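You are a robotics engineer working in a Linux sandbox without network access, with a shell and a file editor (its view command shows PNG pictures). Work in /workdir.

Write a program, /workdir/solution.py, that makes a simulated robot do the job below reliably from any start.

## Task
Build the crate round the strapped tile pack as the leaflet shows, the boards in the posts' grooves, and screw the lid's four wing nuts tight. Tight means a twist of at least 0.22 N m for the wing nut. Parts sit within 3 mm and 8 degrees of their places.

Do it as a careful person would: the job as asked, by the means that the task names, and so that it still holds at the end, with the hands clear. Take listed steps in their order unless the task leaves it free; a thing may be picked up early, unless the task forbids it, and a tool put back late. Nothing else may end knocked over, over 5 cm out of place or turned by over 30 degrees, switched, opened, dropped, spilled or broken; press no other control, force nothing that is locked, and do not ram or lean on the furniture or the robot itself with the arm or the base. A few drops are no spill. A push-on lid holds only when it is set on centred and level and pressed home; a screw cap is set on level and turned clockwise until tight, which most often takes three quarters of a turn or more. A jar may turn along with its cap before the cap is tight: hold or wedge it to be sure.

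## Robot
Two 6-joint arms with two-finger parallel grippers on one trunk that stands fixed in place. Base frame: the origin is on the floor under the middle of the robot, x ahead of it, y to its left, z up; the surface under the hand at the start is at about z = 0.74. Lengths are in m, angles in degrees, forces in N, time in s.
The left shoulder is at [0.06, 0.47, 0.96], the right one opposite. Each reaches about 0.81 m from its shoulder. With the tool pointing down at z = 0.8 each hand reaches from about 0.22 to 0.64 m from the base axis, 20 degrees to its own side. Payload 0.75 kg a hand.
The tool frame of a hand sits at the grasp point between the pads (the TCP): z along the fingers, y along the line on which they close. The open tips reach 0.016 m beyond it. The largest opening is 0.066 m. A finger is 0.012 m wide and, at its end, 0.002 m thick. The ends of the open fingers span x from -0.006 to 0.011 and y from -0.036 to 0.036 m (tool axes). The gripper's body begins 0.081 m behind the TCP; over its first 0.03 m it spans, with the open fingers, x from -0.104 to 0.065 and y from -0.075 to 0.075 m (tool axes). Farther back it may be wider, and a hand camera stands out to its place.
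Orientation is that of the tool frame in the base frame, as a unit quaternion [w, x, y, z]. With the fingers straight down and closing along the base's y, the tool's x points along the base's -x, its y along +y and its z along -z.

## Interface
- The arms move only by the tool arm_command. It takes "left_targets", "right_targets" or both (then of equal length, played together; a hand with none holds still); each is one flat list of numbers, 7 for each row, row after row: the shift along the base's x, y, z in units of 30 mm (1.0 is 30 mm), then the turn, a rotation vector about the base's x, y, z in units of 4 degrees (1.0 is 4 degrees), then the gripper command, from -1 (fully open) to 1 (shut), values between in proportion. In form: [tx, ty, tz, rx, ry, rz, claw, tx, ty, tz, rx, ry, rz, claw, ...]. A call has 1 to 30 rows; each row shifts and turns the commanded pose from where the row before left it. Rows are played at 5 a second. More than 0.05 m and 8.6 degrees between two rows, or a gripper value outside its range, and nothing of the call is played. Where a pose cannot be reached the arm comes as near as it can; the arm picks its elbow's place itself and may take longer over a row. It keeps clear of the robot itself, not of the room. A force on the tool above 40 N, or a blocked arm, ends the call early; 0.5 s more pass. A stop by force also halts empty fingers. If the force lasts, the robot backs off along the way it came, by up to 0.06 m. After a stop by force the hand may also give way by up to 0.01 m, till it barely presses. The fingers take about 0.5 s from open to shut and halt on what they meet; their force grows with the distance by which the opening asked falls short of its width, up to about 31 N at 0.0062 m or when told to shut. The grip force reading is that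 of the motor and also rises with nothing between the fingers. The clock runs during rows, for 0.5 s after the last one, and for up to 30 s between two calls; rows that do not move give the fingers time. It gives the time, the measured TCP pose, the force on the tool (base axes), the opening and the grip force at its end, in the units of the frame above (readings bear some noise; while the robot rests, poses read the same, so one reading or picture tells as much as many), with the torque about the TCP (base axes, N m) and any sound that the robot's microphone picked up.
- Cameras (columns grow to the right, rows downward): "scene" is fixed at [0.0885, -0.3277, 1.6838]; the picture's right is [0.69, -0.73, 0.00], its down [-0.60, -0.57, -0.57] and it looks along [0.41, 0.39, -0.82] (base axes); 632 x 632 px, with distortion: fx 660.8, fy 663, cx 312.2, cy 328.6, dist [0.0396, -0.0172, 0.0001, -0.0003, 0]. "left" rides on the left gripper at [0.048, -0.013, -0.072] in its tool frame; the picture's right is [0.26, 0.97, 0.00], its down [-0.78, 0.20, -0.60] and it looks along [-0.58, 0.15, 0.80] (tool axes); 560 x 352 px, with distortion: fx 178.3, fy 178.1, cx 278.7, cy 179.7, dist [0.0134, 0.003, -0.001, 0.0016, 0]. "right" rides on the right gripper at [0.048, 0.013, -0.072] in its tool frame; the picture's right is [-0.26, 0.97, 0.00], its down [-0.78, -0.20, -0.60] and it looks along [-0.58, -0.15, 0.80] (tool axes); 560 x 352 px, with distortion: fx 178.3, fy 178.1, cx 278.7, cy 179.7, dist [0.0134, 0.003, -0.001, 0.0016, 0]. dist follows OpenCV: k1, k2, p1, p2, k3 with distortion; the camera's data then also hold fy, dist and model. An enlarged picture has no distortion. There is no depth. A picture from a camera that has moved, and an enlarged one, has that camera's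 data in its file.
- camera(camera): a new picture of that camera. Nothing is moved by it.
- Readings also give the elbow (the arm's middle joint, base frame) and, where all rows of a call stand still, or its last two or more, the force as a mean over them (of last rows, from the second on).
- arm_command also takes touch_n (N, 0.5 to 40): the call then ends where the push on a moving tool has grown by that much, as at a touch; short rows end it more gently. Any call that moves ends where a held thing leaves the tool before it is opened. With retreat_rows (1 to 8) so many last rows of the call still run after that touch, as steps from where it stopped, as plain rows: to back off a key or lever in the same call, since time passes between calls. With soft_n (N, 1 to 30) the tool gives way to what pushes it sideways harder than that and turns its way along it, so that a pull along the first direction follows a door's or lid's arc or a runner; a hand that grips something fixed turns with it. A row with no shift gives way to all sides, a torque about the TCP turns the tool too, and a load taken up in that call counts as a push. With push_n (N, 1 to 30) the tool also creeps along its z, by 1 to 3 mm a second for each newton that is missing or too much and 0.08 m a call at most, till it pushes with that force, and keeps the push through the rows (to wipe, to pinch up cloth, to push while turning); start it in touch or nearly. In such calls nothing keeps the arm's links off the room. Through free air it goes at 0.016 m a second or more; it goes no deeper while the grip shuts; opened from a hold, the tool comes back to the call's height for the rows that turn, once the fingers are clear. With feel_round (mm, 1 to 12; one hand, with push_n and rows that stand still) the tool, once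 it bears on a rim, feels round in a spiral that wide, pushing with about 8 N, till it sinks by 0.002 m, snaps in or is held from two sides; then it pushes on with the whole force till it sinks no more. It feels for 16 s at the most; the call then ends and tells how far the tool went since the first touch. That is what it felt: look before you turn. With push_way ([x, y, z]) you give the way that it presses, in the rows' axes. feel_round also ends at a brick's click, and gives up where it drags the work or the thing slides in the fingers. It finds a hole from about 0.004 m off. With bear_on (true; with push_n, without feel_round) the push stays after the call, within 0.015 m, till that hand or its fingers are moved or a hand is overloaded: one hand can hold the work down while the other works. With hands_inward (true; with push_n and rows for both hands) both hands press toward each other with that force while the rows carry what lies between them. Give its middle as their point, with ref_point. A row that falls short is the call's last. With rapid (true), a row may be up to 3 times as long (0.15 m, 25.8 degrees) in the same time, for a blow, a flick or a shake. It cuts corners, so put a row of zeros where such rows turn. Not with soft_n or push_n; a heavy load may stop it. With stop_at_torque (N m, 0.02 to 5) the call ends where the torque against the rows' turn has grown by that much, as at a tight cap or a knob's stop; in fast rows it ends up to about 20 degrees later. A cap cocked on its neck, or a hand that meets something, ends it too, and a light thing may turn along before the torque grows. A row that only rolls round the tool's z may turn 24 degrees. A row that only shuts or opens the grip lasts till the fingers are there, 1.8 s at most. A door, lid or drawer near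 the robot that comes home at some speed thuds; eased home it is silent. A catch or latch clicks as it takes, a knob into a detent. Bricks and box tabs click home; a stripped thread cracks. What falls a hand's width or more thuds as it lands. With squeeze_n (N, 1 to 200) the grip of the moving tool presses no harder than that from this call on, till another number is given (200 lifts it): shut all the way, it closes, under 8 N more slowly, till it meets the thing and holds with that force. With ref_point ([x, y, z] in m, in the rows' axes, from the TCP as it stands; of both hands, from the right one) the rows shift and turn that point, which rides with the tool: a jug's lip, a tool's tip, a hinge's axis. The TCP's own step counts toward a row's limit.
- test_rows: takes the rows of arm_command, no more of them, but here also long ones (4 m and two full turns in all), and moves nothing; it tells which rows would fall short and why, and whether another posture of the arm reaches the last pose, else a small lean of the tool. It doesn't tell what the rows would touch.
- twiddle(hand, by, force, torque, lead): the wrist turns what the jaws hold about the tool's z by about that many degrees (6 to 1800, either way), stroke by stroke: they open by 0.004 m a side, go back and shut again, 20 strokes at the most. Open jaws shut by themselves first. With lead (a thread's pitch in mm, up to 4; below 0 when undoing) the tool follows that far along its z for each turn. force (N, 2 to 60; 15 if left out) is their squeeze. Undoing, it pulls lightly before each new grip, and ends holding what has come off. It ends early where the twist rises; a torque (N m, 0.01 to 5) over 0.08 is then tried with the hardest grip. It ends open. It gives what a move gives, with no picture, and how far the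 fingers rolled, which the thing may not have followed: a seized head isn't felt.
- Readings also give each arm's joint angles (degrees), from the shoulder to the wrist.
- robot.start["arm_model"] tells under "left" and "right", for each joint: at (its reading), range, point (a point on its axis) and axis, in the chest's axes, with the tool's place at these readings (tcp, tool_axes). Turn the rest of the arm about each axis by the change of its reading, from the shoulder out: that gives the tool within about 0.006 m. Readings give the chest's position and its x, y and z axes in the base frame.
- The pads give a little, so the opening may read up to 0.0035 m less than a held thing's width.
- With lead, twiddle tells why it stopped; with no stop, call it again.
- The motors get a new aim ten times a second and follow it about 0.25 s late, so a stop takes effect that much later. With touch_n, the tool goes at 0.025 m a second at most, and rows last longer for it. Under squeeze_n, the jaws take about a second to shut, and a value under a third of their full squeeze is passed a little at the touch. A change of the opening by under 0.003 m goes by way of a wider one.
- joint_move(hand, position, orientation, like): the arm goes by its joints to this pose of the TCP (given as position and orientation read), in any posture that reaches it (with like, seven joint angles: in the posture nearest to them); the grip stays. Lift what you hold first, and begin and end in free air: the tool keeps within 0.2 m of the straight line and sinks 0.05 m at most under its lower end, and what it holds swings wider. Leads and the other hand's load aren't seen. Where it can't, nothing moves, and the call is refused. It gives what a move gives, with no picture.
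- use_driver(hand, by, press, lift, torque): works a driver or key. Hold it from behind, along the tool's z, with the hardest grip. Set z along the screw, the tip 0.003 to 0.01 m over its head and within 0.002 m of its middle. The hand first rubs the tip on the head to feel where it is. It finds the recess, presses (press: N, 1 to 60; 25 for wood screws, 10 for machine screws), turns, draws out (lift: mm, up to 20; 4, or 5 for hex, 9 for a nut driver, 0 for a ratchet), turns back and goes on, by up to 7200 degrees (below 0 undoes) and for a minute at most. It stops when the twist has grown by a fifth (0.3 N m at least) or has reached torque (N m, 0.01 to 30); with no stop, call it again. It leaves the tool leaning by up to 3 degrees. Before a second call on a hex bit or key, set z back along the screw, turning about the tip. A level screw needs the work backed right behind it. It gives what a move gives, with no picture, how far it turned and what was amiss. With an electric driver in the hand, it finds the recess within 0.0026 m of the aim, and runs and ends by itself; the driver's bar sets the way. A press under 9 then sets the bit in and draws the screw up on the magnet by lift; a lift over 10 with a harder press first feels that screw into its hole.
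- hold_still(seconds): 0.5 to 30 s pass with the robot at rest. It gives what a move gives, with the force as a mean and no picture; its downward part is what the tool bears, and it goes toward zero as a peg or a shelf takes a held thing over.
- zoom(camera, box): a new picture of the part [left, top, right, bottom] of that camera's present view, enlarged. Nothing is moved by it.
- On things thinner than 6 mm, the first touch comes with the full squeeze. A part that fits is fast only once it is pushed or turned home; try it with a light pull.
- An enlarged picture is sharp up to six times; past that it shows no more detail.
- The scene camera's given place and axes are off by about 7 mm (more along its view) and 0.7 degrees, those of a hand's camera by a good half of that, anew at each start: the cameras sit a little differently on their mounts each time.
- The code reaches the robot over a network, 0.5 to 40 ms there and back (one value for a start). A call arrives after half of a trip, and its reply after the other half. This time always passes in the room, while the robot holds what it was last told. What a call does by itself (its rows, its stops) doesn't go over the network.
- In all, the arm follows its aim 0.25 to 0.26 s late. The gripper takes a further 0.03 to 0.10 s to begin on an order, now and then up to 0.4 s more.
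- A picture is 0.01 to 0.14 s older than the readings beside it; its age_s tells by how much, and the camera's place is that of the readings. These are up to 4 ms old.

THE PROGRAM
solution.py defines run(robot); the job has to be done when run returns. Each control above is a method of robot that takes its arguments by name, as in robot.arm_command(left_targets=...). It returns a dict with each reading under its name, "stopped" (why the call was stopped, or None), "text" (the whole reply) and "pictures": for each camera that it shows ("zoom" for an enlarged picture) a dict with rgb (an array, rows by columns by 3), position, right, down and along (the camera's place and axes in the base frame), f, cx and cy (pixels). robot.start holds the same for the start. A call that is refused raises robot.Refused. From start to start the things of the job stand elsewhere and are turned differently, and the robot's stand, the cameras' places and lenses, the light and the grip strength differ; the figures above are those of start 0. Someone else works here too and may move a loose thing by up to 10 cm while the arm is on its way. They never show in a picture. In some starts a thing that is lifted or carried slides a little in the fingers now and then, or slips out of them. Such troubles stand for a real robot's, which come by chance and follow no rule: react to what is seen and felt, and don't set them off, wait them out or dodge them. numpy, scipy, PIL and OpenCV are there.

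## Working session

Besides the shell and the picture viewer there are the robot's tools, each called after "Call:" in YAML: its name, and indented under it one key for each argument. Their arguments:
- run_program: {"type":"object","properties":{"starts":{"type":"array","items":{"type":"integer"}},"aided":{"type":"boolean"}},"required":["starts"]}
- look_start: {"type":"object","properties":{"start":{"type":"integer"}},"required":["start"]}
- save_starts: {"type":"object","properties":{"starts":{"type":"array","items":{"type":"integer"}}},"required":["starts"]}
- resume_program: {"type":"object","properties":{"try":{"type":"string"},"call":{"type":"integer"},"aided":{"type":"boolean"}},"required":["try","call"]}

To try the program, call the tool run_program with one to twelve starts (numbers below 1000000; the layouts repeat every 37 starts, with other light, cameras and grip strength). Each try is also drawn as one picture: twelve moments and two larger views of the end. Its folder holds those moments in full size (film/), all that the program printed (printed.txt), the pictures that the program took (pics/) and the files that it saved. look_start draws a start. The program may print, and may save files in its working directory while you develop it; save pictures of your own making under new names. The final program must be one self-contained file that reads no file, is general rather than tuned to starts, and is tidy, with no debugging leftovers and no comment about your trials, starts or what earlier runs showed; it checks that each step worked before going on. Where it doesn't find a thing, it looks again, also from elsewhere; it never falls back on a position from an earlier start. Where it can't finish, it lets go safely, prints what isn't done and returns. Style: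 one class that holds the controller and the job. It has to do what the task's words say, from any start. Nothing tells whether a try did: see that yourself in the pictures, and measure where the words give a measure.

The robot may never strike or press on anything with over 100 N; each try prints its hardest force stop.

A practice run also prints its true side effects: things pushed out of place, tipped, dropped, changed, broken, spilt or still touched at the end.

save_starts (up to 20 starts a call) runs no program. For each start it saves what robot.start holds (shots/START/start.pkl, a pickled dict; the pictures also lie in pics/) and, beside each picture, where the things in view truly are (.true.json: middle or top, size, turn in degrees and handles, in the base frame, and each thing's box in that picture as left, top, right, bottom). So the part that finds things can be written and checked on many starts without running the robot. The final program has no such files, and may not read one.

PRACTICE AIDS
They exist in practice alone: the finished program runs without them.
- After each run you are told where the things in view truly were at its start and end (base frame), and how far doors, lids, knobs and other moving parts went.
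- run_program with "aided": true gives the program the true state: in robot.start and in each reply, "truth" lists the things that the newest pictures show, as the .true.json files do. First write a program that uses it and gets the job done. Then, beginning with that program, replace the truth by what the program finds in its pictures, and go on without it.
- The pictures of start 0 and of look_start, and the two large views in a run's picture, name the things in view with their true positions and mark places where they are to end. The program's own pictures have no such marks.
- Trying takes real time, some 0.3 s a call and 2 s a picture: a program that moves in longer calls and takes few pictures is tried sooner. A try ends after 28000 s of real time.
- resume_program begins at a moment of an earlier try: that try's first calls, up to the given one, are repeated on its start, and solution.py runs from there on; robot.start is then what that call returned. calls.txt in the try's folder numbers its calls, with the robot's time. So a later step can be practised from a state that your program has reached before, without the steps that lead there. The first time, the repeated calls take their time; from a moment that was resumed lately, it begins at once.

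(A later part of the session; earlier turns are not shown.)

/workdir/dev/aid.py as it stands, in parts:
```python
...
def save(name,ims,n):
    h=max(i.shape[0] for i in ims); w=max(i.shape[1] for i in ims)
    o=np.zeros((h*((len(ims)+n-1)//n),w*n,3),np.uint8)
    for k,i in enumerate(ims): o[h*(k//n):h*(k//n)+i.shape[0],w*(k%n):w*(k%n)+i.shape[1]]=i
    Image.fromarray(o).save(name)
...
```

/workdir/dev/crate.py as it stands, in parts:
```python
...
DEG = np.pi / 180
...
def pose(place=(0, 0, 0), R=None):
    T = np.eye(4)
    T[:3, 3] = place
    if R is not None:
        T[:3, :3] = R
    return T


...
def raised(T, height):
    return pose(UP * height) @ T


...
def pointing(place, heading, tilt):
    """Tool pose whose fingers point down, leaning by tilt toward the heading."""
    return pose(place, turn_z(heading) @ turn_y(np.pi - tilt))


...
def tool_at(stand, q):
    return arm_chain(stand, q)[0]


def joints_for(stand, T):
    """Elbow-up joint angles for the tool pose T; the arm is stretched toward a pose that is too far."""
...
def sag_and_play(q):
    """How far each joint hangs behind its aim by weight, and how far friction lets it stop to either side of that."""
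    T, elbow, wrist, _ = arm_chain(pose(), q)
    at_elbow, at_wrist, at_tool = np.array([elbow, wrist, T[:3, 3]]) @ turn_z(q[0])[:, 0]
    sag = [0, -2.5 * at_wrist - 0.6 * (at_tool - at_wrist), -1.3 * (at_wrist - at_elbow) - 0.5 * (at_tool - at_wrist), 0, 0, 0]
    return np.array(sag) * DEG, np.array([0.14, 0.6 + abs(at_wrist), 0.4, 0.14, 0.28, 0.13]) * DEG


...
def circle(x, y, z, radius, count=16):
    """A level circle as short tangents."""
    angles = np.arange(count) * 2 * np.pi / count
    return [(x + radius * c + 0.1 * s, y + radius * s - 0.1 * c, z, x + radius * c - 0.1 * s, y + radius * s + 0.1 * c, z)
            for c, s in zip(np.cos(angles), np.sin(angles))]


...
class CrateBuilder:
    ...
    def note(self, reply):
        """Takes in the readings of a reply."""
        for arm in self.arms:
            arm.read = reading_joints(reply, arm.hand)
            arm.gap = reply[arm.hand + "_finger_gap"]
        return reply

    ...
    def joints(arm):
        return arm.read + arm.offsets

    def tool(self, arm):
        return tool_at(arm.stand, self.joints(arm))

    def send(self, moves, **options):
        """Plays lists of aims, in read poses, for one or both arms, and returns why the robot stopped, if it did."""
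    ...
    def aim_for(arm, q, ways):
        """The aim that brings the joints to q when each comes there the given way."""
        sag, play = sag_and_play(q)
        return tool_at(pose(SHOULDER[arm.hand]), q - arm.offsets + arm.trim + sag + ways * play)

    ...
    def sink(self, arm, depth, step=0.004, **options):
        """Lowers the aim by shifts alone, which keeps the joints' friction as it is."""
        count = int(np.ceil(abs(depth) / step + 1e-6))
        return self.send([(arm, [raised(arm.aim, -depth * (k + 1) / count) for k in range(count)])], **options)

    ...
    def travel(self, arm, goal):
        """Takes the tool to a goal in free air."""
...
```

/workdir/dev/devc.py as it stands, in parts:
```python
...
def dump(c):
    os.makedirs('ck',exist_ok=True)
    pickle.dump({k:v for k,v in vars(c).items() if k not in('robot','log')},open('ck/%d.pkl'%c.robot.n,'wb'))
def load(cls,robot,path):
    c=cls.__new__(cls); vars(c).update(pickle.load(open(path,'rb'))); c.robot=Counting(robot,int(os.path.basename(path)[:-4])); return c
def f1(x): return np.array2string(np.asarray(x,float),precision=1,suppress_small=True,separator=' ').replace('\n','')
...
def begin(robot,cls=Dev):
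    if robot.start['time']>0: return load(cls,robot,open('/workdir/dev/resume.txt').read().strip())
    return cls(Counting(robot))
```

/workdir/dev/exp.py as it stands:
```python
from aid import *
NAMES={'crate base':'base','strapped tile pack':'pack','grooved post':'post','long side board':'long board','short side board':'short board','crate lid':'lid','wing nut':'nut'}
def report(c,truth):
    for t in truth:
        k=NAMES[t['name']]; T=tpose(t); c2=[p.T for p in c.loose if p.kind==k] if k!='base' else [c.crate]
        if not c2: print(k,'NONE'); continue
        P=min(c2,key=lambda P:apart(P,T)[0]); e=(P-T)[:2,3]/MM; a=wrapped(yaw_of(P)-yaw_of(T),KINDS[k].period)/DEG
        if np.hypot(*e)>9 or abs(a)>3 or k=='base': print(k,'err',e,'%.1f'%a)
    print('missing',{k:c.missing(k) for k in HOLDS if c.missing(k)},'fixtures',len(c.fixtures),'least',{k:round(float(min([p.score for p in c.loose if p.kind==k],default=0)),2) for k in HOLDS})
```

```bash
cd /workdir/runs/017_start10; head -90 printed.txt | cut -c1-190; ls dbg ck
```

```text
26 47s left 10 err max 2.1
47 86s right 10 err max 2.1
missing {} least {'pack': 0.71, 'post': 0.69, 'long board': 0.56, 'short board': 0.56, 'lid': 0.76, 'nut': 0.41}
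82 126s PLAN pack left 0 [ 0.  0. 28.] 0.0 short 0
84 159s refit pack [-1.4  2.9  1.2][ 1.8  0.5 -0.1] 0.69/288
86 162s   over [[-0.2 -2.2 -1.2]] [-0.  -0.3 -0. ]
87 163s   over [[ 0.2  0.1 -0.9]] [-0.1 -0.2 -0. ]
88 163s refit pack [ 0.3 -2.8 -0.2][ 0.   0.2 -0.2] 0.65/327
90 166s   over [[ 1.  -2.4 -3.7]] [-0.1 -0.2 -0.2]
91 168s   over [[-1.   0.4 -2. ]] [-0.  -0.  -0.1]
92 168s refit pack [-0.7  2.6  0.3][1.6 0.6 0.2] 0.69/316
94 171s   over [[-0.9 -2.5 -3.6]] [-0.1 -0.2  0.1]
95 172s   over [[-0.4  0.7 -2.6]] [-0.  -0.1  0.1]
96 173s   over [[ 1.5 -1.   0.2]] [-0.1 -0.3  0. ]
97 175s   over [[ 0.2  0.6 -1.4]] [-0.1 -0.3  0.1]
99 178s grasp [-1.5 -1.4 -0.3]
100 179s shut 23.5
102 181s grip [ 0.4 -0.7  0.3][-0.5  0.5  0.1] 0.65/191
109 194s measure [0.1 0.2 0.2][-0.1 -0.1 -0. ] 0.47/2281 | [ 0.5 -0.2 -0.2][-0.1 -0.3 -0.1] 0.71/960 cam [-0.1 -0.5 -0.2][-0.1  0.   0.2]
109 194s align [[-50.7  -0.3  11.2] [ 47.3  -0.1  10.8]]
111 198s   over [[-1.5 -2.2  0.5] [-1.6 -2.2  0.9]] [-0.3 -0.2 -0.1]
112 199s   over [[-0.5 -0.5 -1.3] [-0.6 -0.5 -0.9]] [-0.3 -0.2 -0. ]
113 200s   over [[-0.3 -1.1  1.2] [-0.4 -1.1  1.8]] [-0.4 -0.2 -0. ]
114 202s   over [[ 1.3 -1.4  0.2] [ 1.3 -1.4  1.2]] [-0.6 -0.3 -0. ]
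115 203s   over [[-1.1  1.2 -1.1] [-1.1  1.2 -0.5]] [-0.3 -0.2 -0. ]
116 204s   over [[-0.3  1.2  0.5] [-0.4  1.2  1.1]] [-0.4 -0.2 -0. ]
117 206s   over [[ 1.1 -2.2  2.6] [ 0.6 -2.2  4.1]] [-0.9 -0.3 -0.3]
118 207s   over [[ 0.7 -0.2  3.8] [ 0.8 -0.2  4.7]] [-0.5 -0.2  0.1]
119 208s   over [[-0.1 -1.4  3.5] [ 0.2 -1.4  4.6]] [-0.7 -0.3  0.2]
120 210s   over [[-0.6  1.2 -1.6] [-0.3  1.1 -0.9]] [-0.4 -0.2  0.2]
124 210s measure [1.2 0.4 0.2][ 0.   0.1 -0.2] 0.49/2153 | [-0.3  0.1 -0. ][ 0.1  0.2 -0. ] 0.64/878 cam [ 0.7 -0.4 -0.1][-0.  -0.1  0.1]
124 210s align [[-46.9   1.1   4.6] [ 51.1   1.    3.4]]
126 213s   over [[-0.6 -3.3  5.6] [-0.4 -3.3  7.2]] [-1.  -0.3  0.1]
127 215s   over [[ 0.  -3.6  6. ] [-0.  -3.6  7.6]] [-1.  -0.5 -0. ]
128 216s   over [[ 0.7 -1.2  6.5] [ 0.6 -1.2  7.4]] [-0.5 -0.1 -0.1]
129 217s   over [[ 0.6 -1.2  3.9] [ 0.6 -1.2  5. ]] [-0.6 -0.1 -0. ]
130 219s   over [[-1.1  1.8 -2.1] [-1.1  1.8 -1.6]] [-0.3  0.1  0.1]
131 220s   over [[-0.3 -0.3  1.5] [-0.3 -0.3  2.4]] [-0.5  0.  -0. ]
132 221s   over [[-0.  -0.7  0.9] [-0.  -0.7  1.8]] [-0.6 -0.  -0. ]
133 223s   over [[ 0.8 -0.6 -0.3] [ 0.7 -0.6  0.7]] [-0.6 -0.1 -0. ]
134 224s   over [[-0.8  0.7 -3.4] [-0.8  0.7 -2.8]] [-0.4 -0.  -0. ]
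135 225s   over [[ 0.2 -0.4  0.6] [ 0.2 -0.4  1.4]] [-0.5 -0.  -0. ]
139 225s measure [-0.2 -0.   0.2][0.  0.1 0.1] 0.48/1986 | [-6.1  0.3  0.1][ 0.2  4.4 -0.1] 0.66/998 cam [0.2 0.4 0.1][ 0.  -0.1  0.1]
139 225s align [[-55.5   0.2   6.1] [ 42.1  -0.1  -2.3]]
141 229s   over [[-1.4 -4.2 -2. ] [-1.2 -4.2 -0.7]] [-0.8 -0.4  0.1]
142 230s   over [[-0.1 -1.6  1.6] [ 0.2 -1.6  2. ]] [-0.3 -0.3  0.2]
143 231s   over [[-0.5  0.7 -2.1] [-0.2  0.7 -2. ]] [-0.1 -0.2  0.2]
144 233s   over [[-0.2 -0.4  0.8] [ 0.1 -0.5  1. ]] [-0.2 -0.3  0.2]
148 233s measure [ 0.1 -0.  -0.1][ 0.1  0.  -0.1] 0.48/2071 | [ 0. -0. -0.][-0.  -0.  -0.1] 0.65/1014 cam [0.6 0.2 0.1][ 0.  -0.2  0.1]
148 233s align [[-49.3   0.1   2.3] [ 48.7  -0.2   2.1]]
150 236s   over [[-1.7 -1.6 -5.3] [-2.2 -1.6 -5.1]] [-0.1 -0.3 -0.2]
151 238s   over [[-0.8  0.4 -2.7] [-0.2  0.4 -2.9]] [0.2 0.  0.3]
152 239s   over [[ 0.8 -0.2 -2.1] [ 0.4 -0.2 -2.1]] [-0.   0.  -0.3]
153 240s   over [[-0.9  0.5 -2.3] [-1.3  0.6 -2.6]] [ 0.2  0.1 -0.3]
154 242s   over [[-0.2 -0.4  0.4] [-0.6 -0.4  0.3]] [ 0.1  0.1 -0.3]
155 243s   over [[-0.2 -0.  -0.3] [-0.5  0.  -0.4]] [ 0.1  0.1 -0.2]
159 243s measure [ 0.1 -0.2  0. ][-0.1  0.  -0. ] 0.48/2021 | [-0.   0.   0.1][0. 0. 0.] 0.64/1014 cam [0.6 0.4 0.3][ 0.1 -0.2  0.1]
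159 243s align [[-48.9   0.    3.4] [ 49.1   0.4   3.5]]
161 246s   over [[-1.2 -1.1 -5. ] [-0.6 -1.1 -4.7]] [-0.2 -0.   0.3]
162 248s   over [[ 0.3  0.9 -2. ] [ 0.2  0.9 -2.5]] [ 0.3  0.  -0.1]
163 249s   over [[-0.2 -0.1 -0.4] [-0.3 -0.1 -0.9]] [ 0.3 -0.  -0.1]
167 249s measure [-0.1  0.2  0. ][ 0.  0. -0.] 0.50/2075 | [ 0. -0. -0.][-0.  0.  0.] 0.64/1014 cam [0.7 0.5 0.2][ 0.1 -0.2  0. ]
167 249s align [[-49.2   0.3   3.4] [ 48.8   0.5   3.8]]
169 252s   over [[-1.2 -1.3 -5.4] [-1.3 -1.3 -5.5]] [ 0.1 -0.1 -0. ]
170 254s   over [[-0.5  0.3 -4.2] [-0.8  0.3 -4.8]] [ 0.3  0.1 -0.2]
171 255s   over [[ 0.1  2.2 -3.5] [-0.2  2.2 -4.6]] [ 0.6  0.1 -0.2]
172 256s   over [[ 0.3 -2.   2.6] [ 0.2 -2.   2.3]] [ 0.2  0.  -0.1]
173 258s   over [[ 0.  -0.1 -1. ] [-0.1 -0.1 -1.6]] [ 0.3  0.  -0.1]
177 258s measure [-0.  -0.  -0.2][-0. -0.  0.] 0.49/2031 | [-0.  0.  0.][ 0.  0. -0.] 0.66/1012 cam [0.7 0.4 0. ][ 0.  -0.2  0. ]
177 258s align [[-49.2   0.    4.2] [ 48.8   0.1   4.8]]
179 261s   over [[-0.9  0.2 -8.1] [-1.   0.2 -8.6]] [ 0.3 -0.  -0. ]
180 263s   over [[-1.2  0.9 -4.7] [-1.3  0.9 -5.6]] [ 0.5  0.1 -0. ]
181 264s   over [[-0.4 -0.7 -0.4] [-0.4 -0.7 -1.1]] [ 0.4  0.1 -0. ]
182 265s   over [[-0.2 -0.2 -1.3] [-0.2 -0.2 -2. ]] [ 0.4  0.  -0. ]
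186 265s measure [0.3 0.1 0.1][ 0. -0.  0.] 0.48/2025 | [ 0. -0.  0.][-0. -0. -0.] 0.64/1014 cam [0.7 0.4 0.1][ 0.  -0.1  0.1]
186 265s align [[-49.    0.3   4.2] [ 49.    0.2   5. ]]
188 269s   over [[-1.2  1.3 -7.2] [-1.1  1.3 -7.7]] [0.3 0.3 0. ]
189 270s   over [[-0.1 -1.5  0.2] [-0.1 -1.5 -0. ]] [0.1 0.2 0. ]
190 272s   over [[-0.   0.7 -2.4] [ 0.   0.7 -2.9]] [0.3 0.3 0. ]
191 273s   over [[-0.6  1.6 -2.3] [-0.6  1.6 -3.1]] [ 0.5  0.4 -0. ]
192 274s   over [[ 1.  -0.2  2. ] [ 1.  -0.2  1.6]] [ 0.3  0.3 -0. ]
193 276s   over [[-0.6 -0.4  1. ] [-0.6 -0.4  0.5]] [ 0.3  0.3 -0. ]
194 277s   over [[-1.  -0.4 -0.1] [-1.  -0.4 -0.5]] [0.3 0.4 0. ]
195 278s   over [[ 0.3 -0.4  0.1] [ 0.3 -0.4 -0.2]] [0.2 0.3 0. ]
199 278s measure [-0.1  0.  -0. ][-0.  0. -0.] 0.49/2013 | [-0.   0.1 -0.1][0. 0. 0.] 0.66/1014 cam [0.7 0.6 0.2][ 0.  -0.1  0.1]
199 278s align [[-49.4  -0.2   2.9] [ 48.6  -0.2   3.1]]
201 282s   over [[-1.   1.4 -7.8] [-0.8  1.4 -8.2]] [0.2 0.  0.1]
202 283s   over [[-0.5  0.8 -4.2] [-0.3  0.7 -4.6]] [ 0.2 -0.   0.2]
203 284s   over [[-0.8 -1.   0.6] [-0.6 -1.1  0.4]] [ 0.1 -0.   0.1]
204 286s   over [[ 1.2 -1.4 -0.1] [ 1.4 -1.4  0.1]] [-0.1 -0.2  0.1]
ck:
82.pkl

dbg:
0084_refit.jpg
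0088_refit.jpg
0092_refit.jpg
0102_grip.jpg
0109_measure.jpg
0124_measure.jpg
0139_measure.jpg
0148_measure.jpg
0159_measure.jpg
0167_measure.jpg
0177_measure.jpg
0186_measure.jpg
0199_measure.jpg
0210_measure.jpg
```

```bash
cd /workdir; echo /workdir/runs/017_start10/ck/82.pkl > dev/resume.txt; cat > solution.py <<'E'
import sys; sys.path.insert(0,'/workdir/dev')
from devc import *
def run(robot):
    c=begin(robot); L,R=c.arms; out=[]
    for goal in (pointing([0.3,0.02,0.98],-60*DEG,0),pointing([0.45,0.1,1.0],-20*DEG,30*DEG)):
        c.travel(L,goal); q0=joints_for(L.stand,goal); sag,play=sag_and_play(q0)
        S=pose(SHOULDER['left']); log=[]
        for k in [*range(0,9),*range(8,-9,-1),*range(-8,9),*range(8,-3,-1)]:
            a=q0-L.offsets+L.trim+sag+k*(play/5+0.03*DEG)*np.array([1,1,-1,1,1,1])
            c.send([(L,[tool_at(S,a)])]); log.append(np.r_[a,L.read])
        out.append(np.array(log))
    pickle.dump(out,open('out.pkl','wb'))
E
```

```text
(no output)
```

Call:
resume_program:
  try: "017_start10"
  call: 82

```text
start 10: the program ran to its end; ended at 214 s after 110 calls; force stops 0; side effects: none; picture: runs/018_start10/film.png
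truly, at the start (base frame, m): crate base middle [0.288, -0.018, 0.815], turned 84.0 degrees; strapped tile pack middle [0.513, 0.381, 0.79], turned 6.0 degrees; grooved post middle [0.309, 0.151, 0.792], turned -102.0 degrees; grooved post middle [0.337, 0.266, 0.792], turned -144.0 degrees; grooved post middle [0.558, 0.097, 0.792], turned -120.0 degrees; grooved post middle [0.255, 0.135, 0.792], turned 94.0 degrees; long side board middle [0.424, 0.242, 0.774], turned -70.0 degrees; long side board middle [0.462, 0.256, 0.774], turned -70.0 degrees; long side board middle [0.499, 0.269, 0.774], turned -70.0 degrees; long side board middle [0.537, 0.282, 0.774], turned -70.0 degrees; short side board middle [0.361, -0.321, 0.774], turned 12.0 degrees; short side board middle [0.352, -0.282, 0.774], turned 12.0 degrees; short side board middle [0.344, -0.243, 0.774], turned 12.0 degrees; short side board middle [0.335, -0.204, 0.774], turned 12.0 degrees; crate lid middle [0.476, -0.036, 0.756], turned 92.0 degrees; wing nut middle [0.483, -0.3, 0.75], turned 30.0 degrees
truly, at the end (base frame, m): crate base middle [0.288, -0.018, 0.815], turned 84.0 degrees; strapped tile pack middle [0.513, 0.381, 0.79], turned 6.0 degrees; grooved post middle [0.309, 0.151, 0.792], turned -102.0 degrees; grooved post middle [0.337, 0.266, 0.792], turned -144.0 degrees; grooved post middle [0.558, 0.097, 0.792], turned -120.0 degrees; grooved post middle [0.255, 0.135, 0.792], turned 94.0 degrees; long side board middle [0.424, 0.242, 0.774], turned -70.0 degrees; long side board middle [0.462, 0.256, 0.774], turned -70.0 degrees; long side board middle [0.499, 0.269, 0.774], turned -70.0 degrees; long side board middle [0.537, 0.282, 0.774], turned -70.0 degrees; short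 side board middle [0.361, -0.321, 0.774], turned 12.0 degrees; short side board middle [0.352, -0.282, 0.774], turned 12.0 degrees; short side board middle [0.344, -0.243, 0.774], turned 12.0 degrees; short side board middle [0.335, -0.204, 0.774], turned 12.0 degrees; crate lid middle [0.476, -0.036, 0.756], turned 92.0 degrees; wing nut middle [0.483, -0.3, 0.75], turned 30.0 degrees
```

```bash
cd /workdir/dev; cat > plot.py <<'E'
from aid import *
def plot(series,w=330,h=260,title=''):
    im=np.full((h,w,3),255,np.uint8); P=np.vstack([np.c_[x,y] for x,y in series]); lo,hi=P.min(0),P.max(0); hi=np.maximum(hi,lo+1e-6)
    for (x,y),col in zip(series,[(0,0,255),(255,0,0),(0,150,0),(200,0,200),(0,0,0),(200,150,0)]*5):
        p=((np.c_[x,y]-lo)/(hi-lo)*[w-30,-(h-50)]+[15,h-15]).astype(np.int32)
        cv2.polylines(im,[p],False,col,1)
        for u in p: cv2.circle(im,tuple(u.tolist()),2,col,-1)
    cv2.putText(im,'%s x%.2f..%.2f y%.2f..%.2f'%(title,lo[0],hi[0],lo[1],hi[1]),(3,14),0,0.42,(0,0,0)); return im
E
python - <<'E'
from plot import *
import glob
out=pickle.load(open(sorted(glob.glob('../runs/*/out.pkl'))[-1],'rb')); ims=[]
for log in out:
    log=log/DEG
    for j in range(6): ims.append(plot([(log[:,j]-log[0,j],log[:,6+j]-log[0,j])],title='j%d'%j))
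save('a.png',ims,3)
E
```

```text
(no output)
```

View /workdir/dev/a.png

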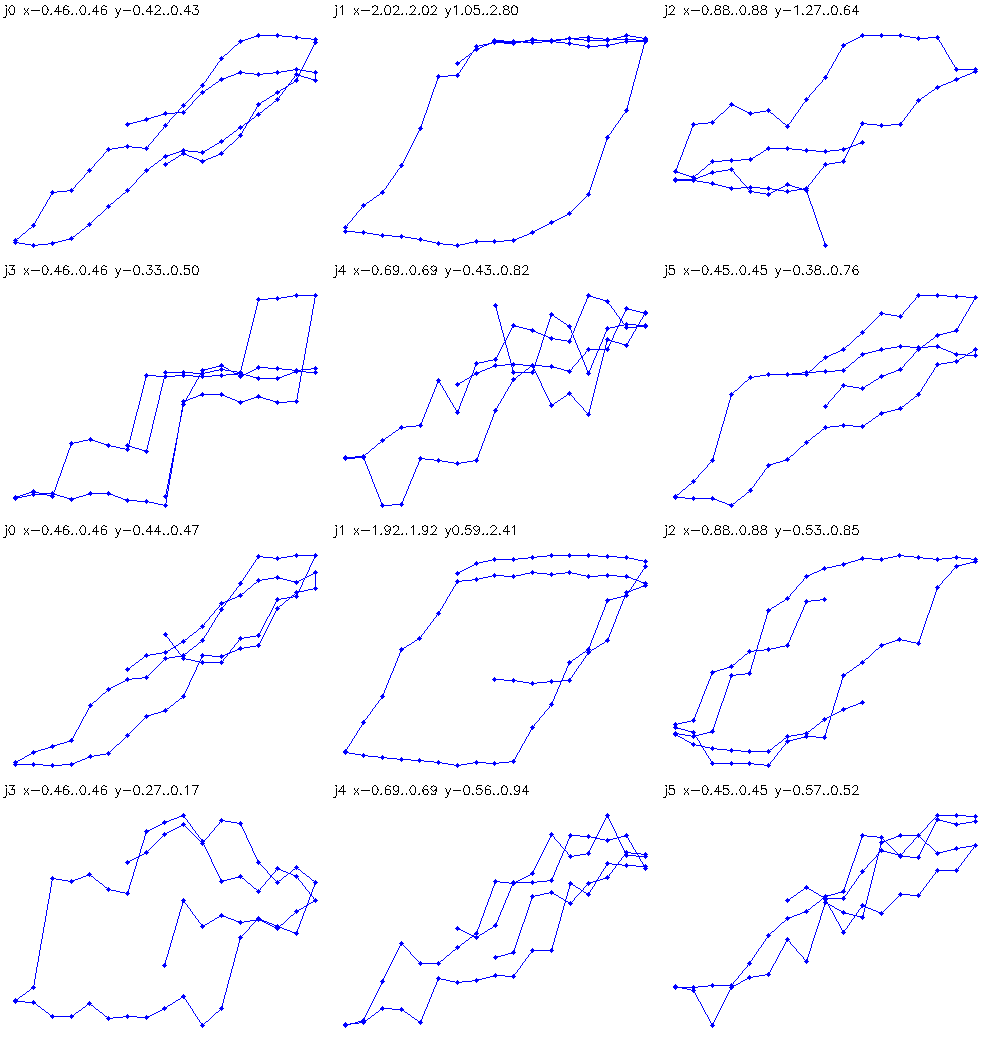

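```bash
cd /workdir; cat > solution.py <<'E'
import sys; sys.path.insert(0,'/workdir/dev')
from devc import *
def cyc(c,arm,goal,mode,n=6):
    q=joints_for(arm.stand,goal); d=q-joints_for(arm.stand,raised(goal,0.005)); sag,play=sag_and_play(q)
    ways=np.where(np.abs(d)>0.02*DEG,np.sign(d),1); d=ways*np.maximum(np.abs(d),0.12*DEG); res=[]
    for k in range(n):
        A=lambda s,w:c.aim_for(arm,q-s*d,w*ways)
        if mode==0: rows=[A(1,-1.1),A(1,-1.1),A(0.8,1),A(0,1)]
        if mode==1: rows=[A(0.5,-1),A(1,-1.1),A(1,-1.1),A(1,0),A(0,1)]
        if mode==2: rows=[A(1,-1),A(1.6,-1.1),A(1.6,-1.1),A(1.6,0.8),A(0.8,1),A(0,1)]
        c.send([(arm,rows)]); e=q-c.joints(arm); res.append(f1((goal-c.tool(arm))[:3,3]/MM))
        if k==n-1: res.append(np.array2string(e/DEG,precision=2))
        arm.trim+=e*(0.9 if k<2 else 0.6)
    print(mode,*res)
    r=[]
    for k in range(2):
        c.sink(arm,0.008); r.append(f1((c.tool(arm)-goal)[:3,3]/MM))
    print('    sink',*r)
def run(robot):
    c=begin(robot); L,R=c.arms
    for goal in (pointing([0.3,0.02,0.98],-60*DEG,0),pointing([0.45,0.1,1.0],-20*DEG,30*DEG),pointing([0.3,0.25,0.95],20*DEG,0),pointing([0.36,0.0,0.98],-100*DEG,30*DEG)):
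        for mode in range(3):
            g=pose([0.004*mode,0.003*mode,0])@goal
            c.travel(L,raised(g,0.012)); cyc(c,L,g,mode)
E
```

```text
(no output)
```

Call:
resume_program:
  try: "017_start10"
  call: 82

```text
start 10: the program ran to its end; ended at 289 s after 108 calls; force stops 0; side effects: none; picture: runs/019_start10/film.png
truly, at the start (base frame, m): crate base middle [0.288, -0.018, 0.815], turned 84.0 degrees; strapped tile pack middle [0.513, 0.381, 0.79], turned 6.0 degrees; grooved post middle [0.309, 0.151, 0.792], turned -102.0 degrees; grooved post middle [0.337, 0.266, 0.792], turned -144.0 degrees; grooved post middle [0.558, 0.097, 0.792], turned -120.0 degrees; grooved post middle [0.255, 0.135, 0.792], turned 94.0 degrees; long side board middle [0.424, 0.242, 0.774], turned -70.0 degrees; long side board middle [0.462, 0.256, 0.774], turned -70.0 degrees; long side board middle [0.499, 0.269, 0.774], turned -70.0 degrees; long side board middle [0.537, 0.282, 0.774], turned -70.0 degrees; short side board middle [0.361, -0.321, 0.774], turned 12.0 degrees; short side board middle [0.352, -0.282, 0.774], turned 12.0 degrees; short side board middle [0.344, -0.243, 0.774], turned 12.0 degrees; short side board middle [0.335, -0.204, 0.774], turned 12.0 degrees; crate lid middle [0.476, -0.036, 0.756], turned 92.0 degrees; wing nut middle [0.483, -0.3, 0.75], turned 30.0 degrees
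truly, at the end (base frame, m): crate base middle [0.288, -0.018, 0.815], turned 84.0 degrees; strapped tile pack middle [0.513, 0.381, 0.79], turned 6.0 degrees; grooved post middle [0.309, 0.151, 0.792], turned -102.0 degrees; grooved post middle [0.337, 0.266, 0.792], turned -144.0 degrees; grooved post middle [0.558, 0.097, 0.792], turned -120.0 degrees; long side board middle [0.424, 0.242, 0.774], turned -70.0 degrees; long side board middle [0.462, 0.256, 0.774], turned -70.0 degrees; long side board middle [0.499, 0.269, 0.774], turned -70.0 degrees; long side board middle [0.537, 0.282, 0.774], turned -70.0 degrees; short side board middle [0.361, -0.321, 0.774], turned 12.0 degrees; short side board middle [0.352, -0.282, 0.774], turned 12.0 degrees; short side board middle [0.344, -0.243, 0.774], turned 12.0 degrees; short side board middle [0.335, -0.204, 0.774], turned 12.0 degrees; crate lid middle [0.476, -0.036, 0.756], turned 92.0 degrees; wing nut middle [0.483, -0.3, 0.75], turned 30.0 degrees; wing nut middle [0.322, -0.378, 0.75], turned -171.0 degrees
0 [-1.7  1.4  1.8] [-0.  -0.3  0.2] [-0.5 -0.1  1.3] [ 0.9 -0.8  2. ] [-0.5 -0.4 -2.4] [ 0.2  0.2 -0.7] [ 0.01  0.12 -0.07  0.05  0.12  0.09]
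    sink [ 0.4 -0.7 -6.9] [  0.4  -0.2 -14.9]
1 [ 0.9 -0.   1.9] [-1.   0.5 -2. ] [-0.1  1.4 -0.1] [0.  0.1 1.4] [-0.6 -1.1  0.5] [ 0.  -0.8  1.5] [-0.01  0.08 -0.41 -0.08  0.22 -0.04]
    sink [ 0.5 -0.  -8.1] [  0.4   0.1 -16. ]
2 [-0.1  1.6 -0.9] [-1.2 -0.3 -0.8] [-0.1 -0.3  1.3] [ 0.2 -0.1  0.1] [ 0.  -0.5 -0.1] [-0.3  0.7  0. ] [-0.03 -0.17  0.27  0.09 -0.07 -0.07]
    sink [ 0.4 -0.7 -7.6] [ -0.    0.2 -17.5]
0 [ 0.9  0.4 -0.7] [-0.8  0.6 -0.2] [-0.3  0.1  3.6] [-0.7 -0.3 -0.9] [ 0.1 -0.6 -0. ] [ 0.1  0.9 -1.4] [0.05 0.12 0.   0.03 0.19 0.16]
    sink [-0.5 -0.1 -6.1] [ -0.4   0.4 -14.7]
1 [ 0.1  0.  -1.3] [ 0.2 -0.2  0.5] [ 0.3  0.6 -1.2] [-0.3 -0.3  1. ] [ 0.2  0.1 -0.1] [-0.3  0.9  0.2] [ 0.01 -0.03 -0.06 -0.    0.34  0.04]
    sink [ 0.7  0.2 -8.2] [  1.    0.4 -16.1]
2 [ 0.3 -0.   1.9] [-0.8  0.9 -2. ] [-0.9  0.6 -0.9] [-0.  -0.4 -0.1] [ 0.  -0.  -0.5] [ 0.7 -0.3  1.2] [ 0.01  0.1  -0.36  0.04  0.24  0.07]
    sink [ 0.3  0.5 -7.8] [  0.6   0.5 -16.7]
0 [-0.3  0.6  0.2] [-0.4  0.2  0.9] [-0.1 -0.9  0.5] [-0.9 -0.8 -0.2] [ 0.3 -0.7 -0.1] [-0.2 -0.3  0.3] [ 0.07  0.03 -0.1  -0.22  0.14  0.07]
    sink [ 0.2  0.1 -8.8] [  0.7  -0.2 -16.7]
1 [0.9 0.1 0.8] [-1.3  0.4  0.4] [ 0.1 -0.4 -0.7] [-0.2  0.3 -1.3] [-0.4  0.6  0.8] [0.9 0.4 0.4] [ 0.21  0.01 -0.1  -0.11  0.03  0.05]
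    sink [-1.   0.6 -8.9] [ -1.1   0.7 -17.5]
2 [-0.9  1.   1.1] [ 0.2 -0.9  0.5] [ 0.2  0.4 -0.9] [-0.7  0.4 -0.4] [-0.3  0.  -0.7] [1.2 0.4 1.1] [ 0.16  0.03 -0.26  0.06  0.21  0.29]
    sink [-0.4 -0.5 -8.7] [  1.    0.1 -16.5]
0 [ 0.1  0.1 -2.1] [-1.1  0.4 -0.1] [0.  1.1 0.2] [0.2 0.1 0.1] [-0.1 -0.7  0.7] [-0.8  0.3 -1.1] [-0.05 -0.01  0.19 -0.   -0.01  0.05]
    sink [ 0.8  0.4 -7.3] [  1.1  -0.1 -16. ]
1 [ 0.2  0.  -0.7] [-0.5  0.2 -0.9] [-0.8 -0.3  4.2] [-0.4  0.5 -0.4] [-0.9  1.1 -2. ] [ 0.5 -0.3 -0. ] [-0.03  0.03 -0.06  0.14 -0.11 -0.19]
    sink [-0.2  1.3 -7.9] [  0.4   0.6 -15.3]
2 [ 0.3 -0.4 -1.1] [-0.5  0.  -0.4] [-0.3  0.8  0.6] [ 0.2 -0.3  0.3] [ 0.1  0.4 -0.8] [ 0.5 -1.3  2.2] [-0.05  0.19 -0.73  0.11  0.43 -0.3 ]
    sink [ 0.5  0.9 -8.4] [  0.8   1.  -17. ]
```

```bash
cd /workdir; cat $(ls -d runs/* | tail -1)/printed.txt | head -12
```

```text
0 [-1.7  1.4  1.8] [-0.  -0.3  0.2] [-0.5 -0.1  1.3] [ 0.9 -0.8  2. ] [-0.5 -0.4 -2.4] [ 0.2  0.2 -0.7] [ 0.01  0.12 -0.07  0.05  0.12  0.09]
    sink [ 0.4 -0.7 -6.9] [  0.4  -0.2 -14.9]
1 [ 0.9 -0.   1.9] [-1.   0.5 -2. ] [-0.1  1.4 -0.1] [0.  0.1 1.4] [-0.6 -1.1  0.5] [ 0.  -0.8  1.5] [-0.01  0.08 -0.41 -0.08  0.22 -0.04]
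    sink [ 0.5 -0.  -8.1] [  0.4   0.1 -16. ]
2 [-0.1  1.6 -0.9] [-1.2 -0.3 -0.8] [-0.1 -0.3  1.3] [ 0.2 -0.1  0.1] [ 0.  -0.5 -0.1] [-0.3  0.7  0. ] [-0.03 -0.17  0.27  0.09 -0.07 -0.07]
    sink [ 0.4 -0.7 -7.6] [ -0.    0.2 -17.5]
0 [ 0.9  0.4 -0.7] [-0.8  0.6 -0.2] [-0.3  0.1  3.6] [-0.7 -0.3 -0.9] [ 0.1 -0.6 -0. ] [ 0.1  0.9 -1.4] [0.05 0.12 0.   0.03 0.19 0.16]
    sink [-0.5 -0.1 -6.1] [ -0.4   0.4 -14.7]
1 [ 0.1  0.  -1.3] [ 0.2 -0.2  0.5] [ 0.3  0.6 -1.2] [-0.3 -0.3  1. ] [ 0.2  0.1 -0.1] [-0.3  0.9  0.2] [ 0.01 -0.03 -0.06 -0.    0.34  0.04]
    sink [ 0.7  0.2 -8.2] [  1.    0.4 -16.1]
2 [ 0.3 -0.   1.9] [-0.8  0.9 -2. ] [-0.9  0.6 -0.9] [-0.  -0.4 -0.1] [ 0.  -0.  -0.5] [ 0.7 -0.3  1.2] [ 0.01  0.1  -0.36  0.04  0.24  0.07]
    sink [ 0.3  0.5 -7.8] [  0.6   0.5 -16.7]
```

```bash
cd /workdir; cat > solution.py <<'E'
import sys; sys.path.insert(0,'/workdir/dev')
from devc import *
def run(robot):
    c=begin(robot); L,R=c.arms; arm=L; out=[]
    goal=pointing([0.3,0.02,0.98],-60*DEG,0); c.travel(L,raised(goal,0.012))
    q=joints_for(arm.stand,goal); d=q-joints_for(arm.stand,raised(goal,0.005)); sag,play=sag_and_play(q)
    ways=np.where(np.abs(d)>0.02*DEG,np.sign(d),1); d=ways*np.maximum(np.abs(d),0.12*DEG)
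    A=lambda s,w:c.aim_for(arm,q-s*d,w*ways)
    base=[A(1,-1),A(1.6,-1.1),A(1.6,-1.1),A(1.6,0.8),A(0.8,1),A(0,1)]
    for name,f,n in (('same',lambda k:base,8),('still',lambda k:base+base[-1:]*4,6),('ramp x',lambda k:[pose([k*0.2*MM,0,0])@a for a in base],16),('ramp y',lambda k:[pose([0,k*0.2*MM,0])@a for a in base],16),
                     ('slow',lambda k:base[:4]+[A(s,1) for s in np.arange(1.4,-0.1,-0.2)],6)):
        log=[]
        for k in range(n):
            c.send([(arm,f(k))]); log.append(np.r_[(c.tool(arm)-goal)[:3,3]/MM,(c.joints(arm)-q)/DEG])
        print(name); print(np.array(log))
E
```

```text
(no output)
```

Call:
resume_program:
  try: "017_start10"
  call: 82

```text
start 10: the program ran to its end; ended at 234 s after 53 calls; force stops 0; side effects: none; picture: runs/020_start10/film.png
truly, at the start (base frame, m): crate base middle [0.288, -0.018, 0.815], turned 84.0 degrees; strapped tile pack middle [0.513, 0.381, 0.79], turned 6.0 degrees; grooved post middle [0.309, 0.151, 0.792], turned -102.0 degrees; grooved post middle [0.337, 0.266, 0.792], turned -144.0 degrees; grooved post middle [0.558, 0.097, 0.792], turned -120.0 degrees; grooved post middle [0.255, 0.135, 0.792], turned 94.0 degrees; long side board middle [0.424, 0.242, 0.774], turned -70.0 degrees; long side board middle [0.462, 0.256, 0.774], turned -70.0 degrees; long side board middle [0.499, 0.269, 0.774], turned -70.0 degrees; long side board middle [0.537, 0.282, 0.774], turned -70.0 degrees; short side board middle [0.361, -0.321, 0.774], turned 12.0 degrees; short side board middle [0.352, -0.282, 0.774], turned 12.0 degrees; short side board middle [0.344, -0.243, 0.774], turned 12.0 degrees; short side board middle [0.335, -0.204, 0.774], turned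 12.0 degrees; crate lid middle [0.476, -0.036, 0.756], turned 92.0 degrees; wing nut middle [0.483, -0.3, 0.75], turned 30.0 degrees
truly, at the end (base frame, m): crate base middle [0.288, -0.018, 0.815], turned 84.0 degrees; strapped tile pack middle [0.513, 0.381, 0.79], turned 6.0 degrees; grooved post middle [0.309, 0.151, 0.792], turned -102.0 degrees; grooved post middle [0.337, 0.266, 0.792], turned -144.0 degrees; grooved post middle [0.558, 0.097, 0.792], turned -120.0 degrees; grooved post middle [0.255, 0.135, 0.792], turned 94.0 degrees; long side board middle [0.424, 0.242, 0.774], turned -70.0 degrees; long side board middle [0.462, 0.256, 0.774], turned -70.0 degrees; long side board middle [0.499, 0.269, 0.774], turned -70.0 degrees; long side board middle [0.537, 0.282, 0.774], turned -70.0 degrees; short side board middle [0.361, -0.321, 0.774], turned 12.0 degrees; short side board middle [0.352, -0.282, 0.774], turned 12.0 degrees; short side board middle [0.344, -0.243, 0.774], turned 12.0 degrees; short side board middle [0.335, -0.204, 0.774], turned 12.0 degrees; crate lid middle [0.476, -0.036, 0.756], turned 92.0 degrees; wing nut middle [0.483, -0.3, 0.75], turned 30.0 degrees
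  0.04 -0.07 -0.1   0.7 ]
 [ 0.8   1.45 -1.35  0.15 -0.23  0.65  0.02 -0.43  0.54]
 [ 3.3   2.14 -3.05  0.38 -0.12  0.78  0.15 -0.71  0.7 ]
 [ 2.03 -0.12 -0.66  0.14  0.23 -0.26  0.14 -0.02  0.49]
 [ 1.84  0.82 -2.55  0.29  0.22  0.11 -0.16 -0.14  0.66]
 [ 2.28  1.27 -1.74  0.28  0.1   0.15  0.05 -0.13  0.66]]
ramp x
[[ 2.58  0.93 -0.76  0.42  0.08  0.01 -0.3  -0.12  0.83]
 [ 2.07  0.78 -1.07  0.29  0.05  0.12 -0.1  -0.2   0.66]
 [ 2.87  0.11 -1.37  0.28  0.27 -0.19  0.03 -0.14  0.66]
 [ 2.68  0.51 -1.56  0.35  0.17  0.01 -0.16 -0.22  0.75]
 [ 2.81 -0.31 -1.99  0.26  0.32 -0.17  0.01 -0.26  0.6 ]
 [ 4.5   1.26 -3.15  0.5   0.38 -0.04  0.04 -0.21  0.92]
 [ 4.48  1.17 -1.77  0.49  0.24 -0.07  0.03 -0.22  0.87]
 [ 4.28  1.31 -1.97  0.49  0.16  0.1   0.02 -0.34  0.81]
 [ 4.28  1.46 -0.74  0.59 -0.05  0.23 -0.24 -0.45  0.97]
 [ 4.99  0.99 -1.93  0.65  0.2   0.03 -0.28 -0.45  1.05]
 [ 5.42  0.17 -1.25  0.57  0.46 -0.54 -0.06 -0.1   0.91]
 [ 5.92  0.54 -0.34  0.73  0.38 -0.59 -0.3  -0.04  1.06]
 [ 6.19  1.61 -2.66  0.65  0.4  -0.17  0.11 -0.23  0.92]
 [ 5.49  0.81 -1.47  0.57  0.3  -0.24  0.05 -0.28  0.82]
 [ 5.83  1.09 -2.23  0.75  0.28 -0.06 -0.3  -0.43  0.97]
 [ 5.91  0.81 -2.16  0.67  0.28 -0.06 -0.11 -0.51  0.88]]
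ramp y
[[ 4.    0.83 -0.69  0.43  0.14 -0.1   0.04 -0.22  0.6 ]
 [ 4.01  1.08 -0.86  0.46  0.07  0.05 -0.01 -0.31  0.72]
 [ 3.02  0.59 -0.26  0.33  0.06 -0.05 -0.01 -0.21  0.61]
 [ 3.6   1.72 -0.25  0.56 -0.14  0.29 -0.29 -0.36  0.77]
 [ 4.01  0.77 -1.13  0.47  0.05  0.12 -0.07 -0.47  0.72]
 [ 4.49  1.79 -0.97  0.53  0.08  0.05  0.02 -0.2   0.76]
 [ 5.29  2.56 -1.24  0.78 -0.24  0.64 -0.3  -0.74  0.93]
 [ 3.9   2.42 -0.93  0.63 -0.35  0.76 -0.29 -0.73  0.8 ]
 [ 4.24  1.43 -0.75  0.52 -0.16  0.42 -0.06 -0.66  0.75]
 [ 4.09  3.06 -1.85  0.71 -0.53  1.25 -0.35 -1.11  0.89]
 [ 4.62  2.73 -0.92  0.75 -0.46  0.95 -0.38 -0.95  1.01]
 [ 4.58  2.9  -2.45  0.75 -0.43  1.2  -0.36 -1.16  1.01]
 [ 5.67  2.74 -0.67  0.85 -0.11  0.31 -0.36 -0.41  1.12]
 [ 5.6   4.06 -2.36  0.85 -0.35  1.04 -0.19 -0.83  1.01]
 [ 4.91  4.05 -1.75  0.74 -0.73  1.57 -0.1  -1.32  0.9 ]
 [ 4.9   4.07 -1.34  0.85 -0.74  1.51 -0.38 -1.26  0.89]]
slow
[[ 5.03 -0.22 -0.77  0.56  0.12 -0.06 -0.2  -0.67  1.  ]
 [ 5.94  0.66 -3.74  0.65  0.45 -0.06 -0.06 -0.54  1.09]
 [ 6.03 -0.02 -1.93  0.75  0.14  0.12 -0.4  -0.94  1.1 ]
 [ 6.31 -0.47 -1.05  0.75  0.24 -0.21 -0.4  -0.74  1.1 ]
 [ 5.84 -0.21 -2.26  0.63  0.53 -0.47 -0.17 -0.32  0.99]
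 [ 8.2  -0.96 -1.44  0.78  0.69 -0.9  -0.06 -0.39  1.11]]
```

```bash
cd /workdir; cat $(ls -d runs/* | tail -1)/printed.txt | head -24
```

```text
same
[[ 1.42  0.18 -1.43  0.23  0.26 -0.17 -0.2   0.05  0.41]
 [ 0.99  0.19 -1.16  0.09  0.17 -0.06  0.04 -0.01  0.29]
 [ 1.08  1.31 -1.47  0.12 -0.02  0.32  0.13 -0.14  0.35]
 [ 0.87  1.45 -0.38  0.12 -0.24  0.47  0.1  -0.26  0.4 ]
 [ 1.58  1.66 -0.44  0.3  -0.15  0.33 -0.15 -0.15  0.54]
 [ 1.79  0.77 -1.83  0.21  0.07  0.23  0.02 -0.27  0.49]
 [ 2.17  0.91 -0.24  0.38  0.08 -0.1  -0.29  0.04  0.63]
 [ 1.95  1.79 -3.95  0.28  0.02  0.72  0.02 -0.55  0.66]]
still
[[ 2.01  0.77 -1.36  0.27  0.13  0.04 -0.07 -0.1   0.7 ]
 [ 0.8   1.45 -1.35  0.15 -0.23  0.65  0.02 -0.43  0.54]
 [ 3.3   2.14 -3.05  0.38 -0.12  0.78  0.15 -0.71  0.7 ]
 [ 2.03 -0.12 -0.66  0.14  0.23 -0.26  0.14 -0.02  0.49]
 [ 1.84  0.82 -2.55  0.29  0.22  0.11 -0.16 -0.14  0.66]
 [ 2.28  1.27 -1.74  0.28  0.1   0.15  0.05 -0.13  0.66]]
ramp x
[[ 2.58  0.93 -0.76  0.42  0.08  0.01 -0.3  -0.12  0.83]
 [ 2.07  0.78 -1.07  0.29  0.05  0.12 -0.1  -0.2   0.66]
 [ 2.87  0.11 -1.37  0.28  0.27 -0.19  0.03 -0.14  0.66]
 [ 2.68  0.51 -1.56  0.35  0.17  0.01 -0.16 -0.22  0.75]
 [ 2.81 -0.31 -1.99  0.26  0.32 -0.17  0.01 -0.26  0.6 ]
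 [ 4.5   1.26 -3.15  0.5   0.38 -0.04  0.04 -0.21  0.92]
 [ 4.48  1.17 -1.77  0.49  0.24 -0.07  0.03 -0.22  0.87]
```

```bash
cd /workdir; cat > solution.py <<'E'
import sys; sys.path.insert(0,'/workdir/dev')
from devc import *
def run(robot):
    c=begin(robot); L,R=c.arms; arm=L; out=[]
    goal=pointing([0.3,0.25,0.98],-40*DEG,0); c.travel(L,goal)
    def go(rows):
        c.note(robot.arm_command(left_targets=[v for r in rows for v in [*r,0,0,0,-1]])); return (c.tool(L)-goal)[:3,3]/MM
    print('start',go([[0.2,0,0]]))
    for v in (0.004,0.014,0.0004):
        print(v,*[f1(go([[v,0,0]]*30)) for k in range(2)])
    for name,cy in (('tang',[[.2,.2,0],[-.1,-.1,0],[-.1,-.1,0]]),('vert',[[0,0,.5],[0,0,.5],[0,0,-.5],[0,0,-.25],[0,0,-.25]]),('still',[[0,0,0]]*3),('tiny',[[0,0,.01],[0,0,-.01]])):
        print(name,*[f1(go(cy)) for k in range(12)])
E
```

```text
(no output)
```

Call:
resume_program:
  try: "017_start10"
  call: 82

```text
start 10: the program ran to its end; ended at 226 s after 56 calls; force stops 0; side effects: none; picture: runs/021_start10/film.png
truly, at the start (base frame, m): crate base middle [0.288, -0.018, 0.815], turned 84.0 degrees; strapped tile pack middle [0.513, 0.381, 0.79], turned 6.0 degrees; grooved post middle [0.309, 0.151, 0.792], turned -102.0 degrees; grooved post middle [0.337, 0.266, 0.792], turned -144.0 degrees; grooved post middle [0.558, 0.097, 0.792], turned -120.0 degrees; grooved post middle [0.255, 0.135, 0.792], turned 94.0 degrees; long side board middle [0.424, 0.242, 0.774], turned -70.0 degrees; long side board middle [0.462, 0.256, 0.774], turned -70.0 degrees; long side board middle [0.499, 0.269, 0.774], turned -70.0 degrees; long side board middle [0.537, 0.282, 0.774], turned -70.0 degrees; short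 side board middle [0.361, -0.321, 0.774], turned 12.0 degrees; short side board middle [0.352, -0.282, 0.774], turned 12.0 degrees; short side board middle [0.344, -0.243, 0.774], turned 12.0 degrees; short side board middle [0.335, -0.204, 0.774], turned 12.0 degrees; crate lid middle [0.476, -0.036, 0.756], turned 92.0 degrees; wing nut middle [0.483, -0.3, 0.75], turned 30.0 degrees
truly, at the end (base frame, m): crate base middle [0.288, -0.018, 0.815], turned 84.0 degrees; strapped tile pack middle [0.513, 0.381, 0.79], turned 6.0 degrees; grooved post middle [0.309, 0.151, 0.792], turned -102.0 degrees; grooved post middle [0.337, 0.266, 0.792], turned -144.0 degrees; grooved post middle [0.558, 0.097, 0.792], turned -120.0 degrees; grooved post middle [0.255, 0.135, 0.792], turned 94.0 degrees; long side board middle [0.424, 0.242, 0.774], turned -70.0 degrees; long side board middle [0.462, 0.256, 0.774], turned -70.0 degrees; long side board middle [0.499, 0.269, 0.774], turned -70.0 degrees; long side board middle [0.537, 0.282, 0.774], turned -70.0 degrees; short side board middle [0.361, -0.321, 0.774], turned 12.0 degrees; short side board middle [0.352, -0.282, 0.774], turned 12.0 degrees; short side board middle [0.344, -0.243, 0.774], turned 12.0 degrees; short side board middle [0.335, -0.204, 0.774], turned 12.0 degrees; crate lid middle [0.476, -0.036, 0.756], turned 92.0 degrees; wing nut middle [0.483, -0.3, 0.75], turned 30.0 degrees
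start [ 4.49 -1.09 -5.1 ]
0.004 [ 6.9 -0.9 -6.1] [ 9.8 -0.7 -5.4]
0.014 [22.5 -1.5 -6.3] [33.9 -1.3 -5.9]
0.0004 [34.9 -2.  -5.1] [35.4 -2.1 -5. ]
tang [37.5  0.2 -5.4] [37.  -0.4 -5.1] [37.3 -0.1 -5.1] [36.7 -0.8 -5.1] [36.8 -0.9 -5. ] [37. -1. -5.] [36.9 -1.3 -4.9] [37.5 -0.8 -5. ] [37.3 -1.1 -5. ] [37.6 -0.8 -5.1] [36.8 -1.6 -5.1] [37.  -1.3 -5.2]
vert [36.4 -1.8 -3.9] [36.9 -2.1 -3.5] [36.7 -2.  -4.5] [36.1 -1.6 -4.7] [36.7 -1.9 -4.1] [37.1 -2.3 -3.1] [36.8 -2.1 -3.4] [36.8 -2.1 -3.6] [36.1 -1.7 -4.5] [36.8 -2.1 -3.3] [36.4 -1.6 -4.2] [37.  -2.2 -3.1]
still [36.9 -2.1 -3.7] [36.9 -2.1 -4. ] [36.8 -2.1 -4.2] [36.8 -2.1 -4.4] [36.6 -1.9 -4.4] [36.6 -1.9 -4.5] [36.6 -1.8 -4.7] [36.6 -1.8 -4.7] [36.4 -1.7 -5. ] [36.3 -1.7 -5.2] [36.3 -1.7 -5.2] [36.3 -1.7 -5.4]
tiny [36.3 -1.7 -5.4] [36.4 -1.7 -5.5] [36.4 -1.6 -5.6] [36.4 -1.6 -5.6] [36.5 -1.5 -5.8] [36.5 -1.5 -5.8] [36.5 -1.6 -5.8] [36.5 -1.6 -5.8] [36.5 -1.6 -5.8] [36.6 -1.6 -5.8] [36.6 -1.6 -5.8] [36.6 -1.6 -5.9]
```

```bash
cd /workdir/dev; cat > m.py <<'E'
import sys,numpy as np
from PIL import Image
from aid import save
n=int(sys.argv[1]); ims=[np.array(Image.open(f).convert('RGB')) for f in sys.argv[2:]]
save('/workdir/dev/a.png',ims,n)
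E
cd ../runs/017_start10/dbg; PYTHONPATH=/workdir/dev python /workdir/dev/m.py 3 0084* 0088* 0102*
```

```text
Traceback (most recent call last):
  File "/workdir/dev/m.py", line 3, in <module>
    from aid import save
  File "/workdir/dev/aid.py", line 1, in <module>
    import pickle,time,numpy as np,cv2
ModuleNotFoundError: No module named 'cv2'
```

View /workdir/dev/a.png

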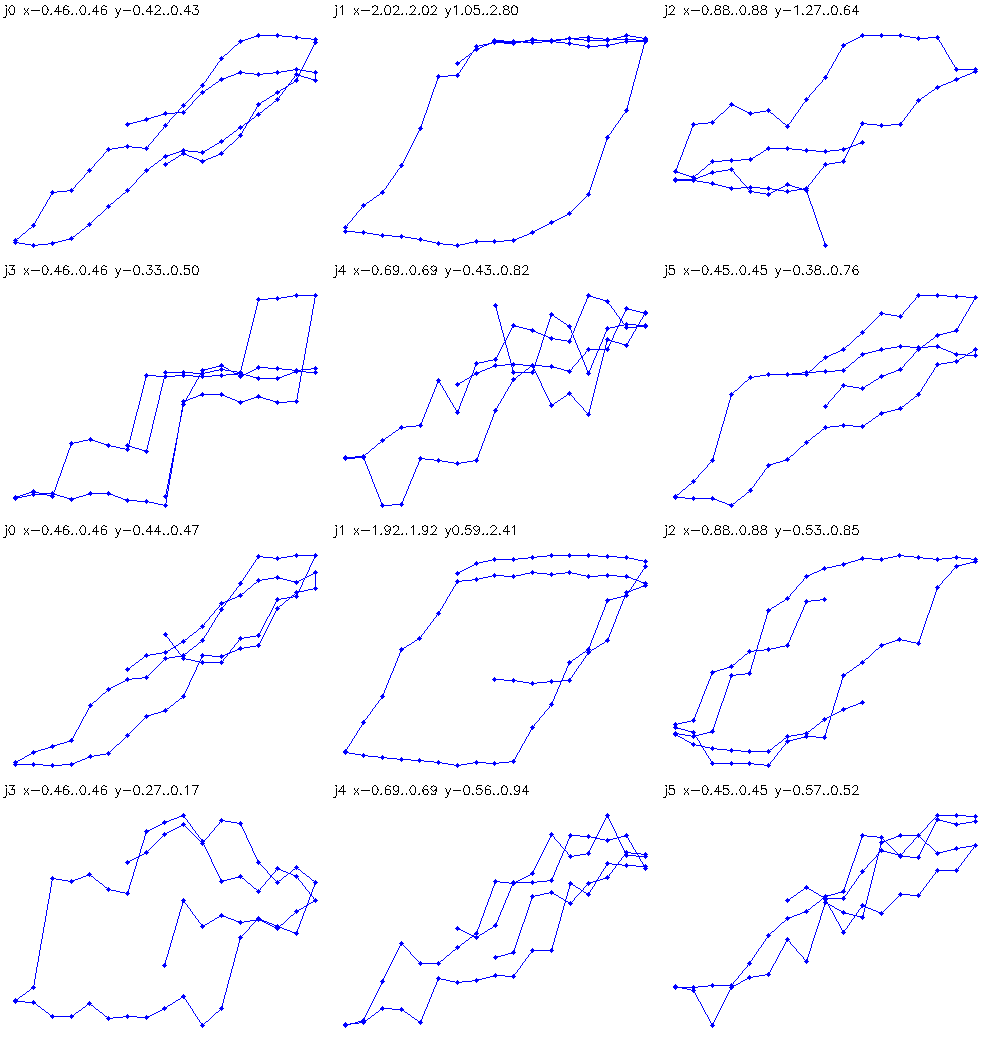

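View /workdir/runs/017_start10/dbg/0159_measure.jpg

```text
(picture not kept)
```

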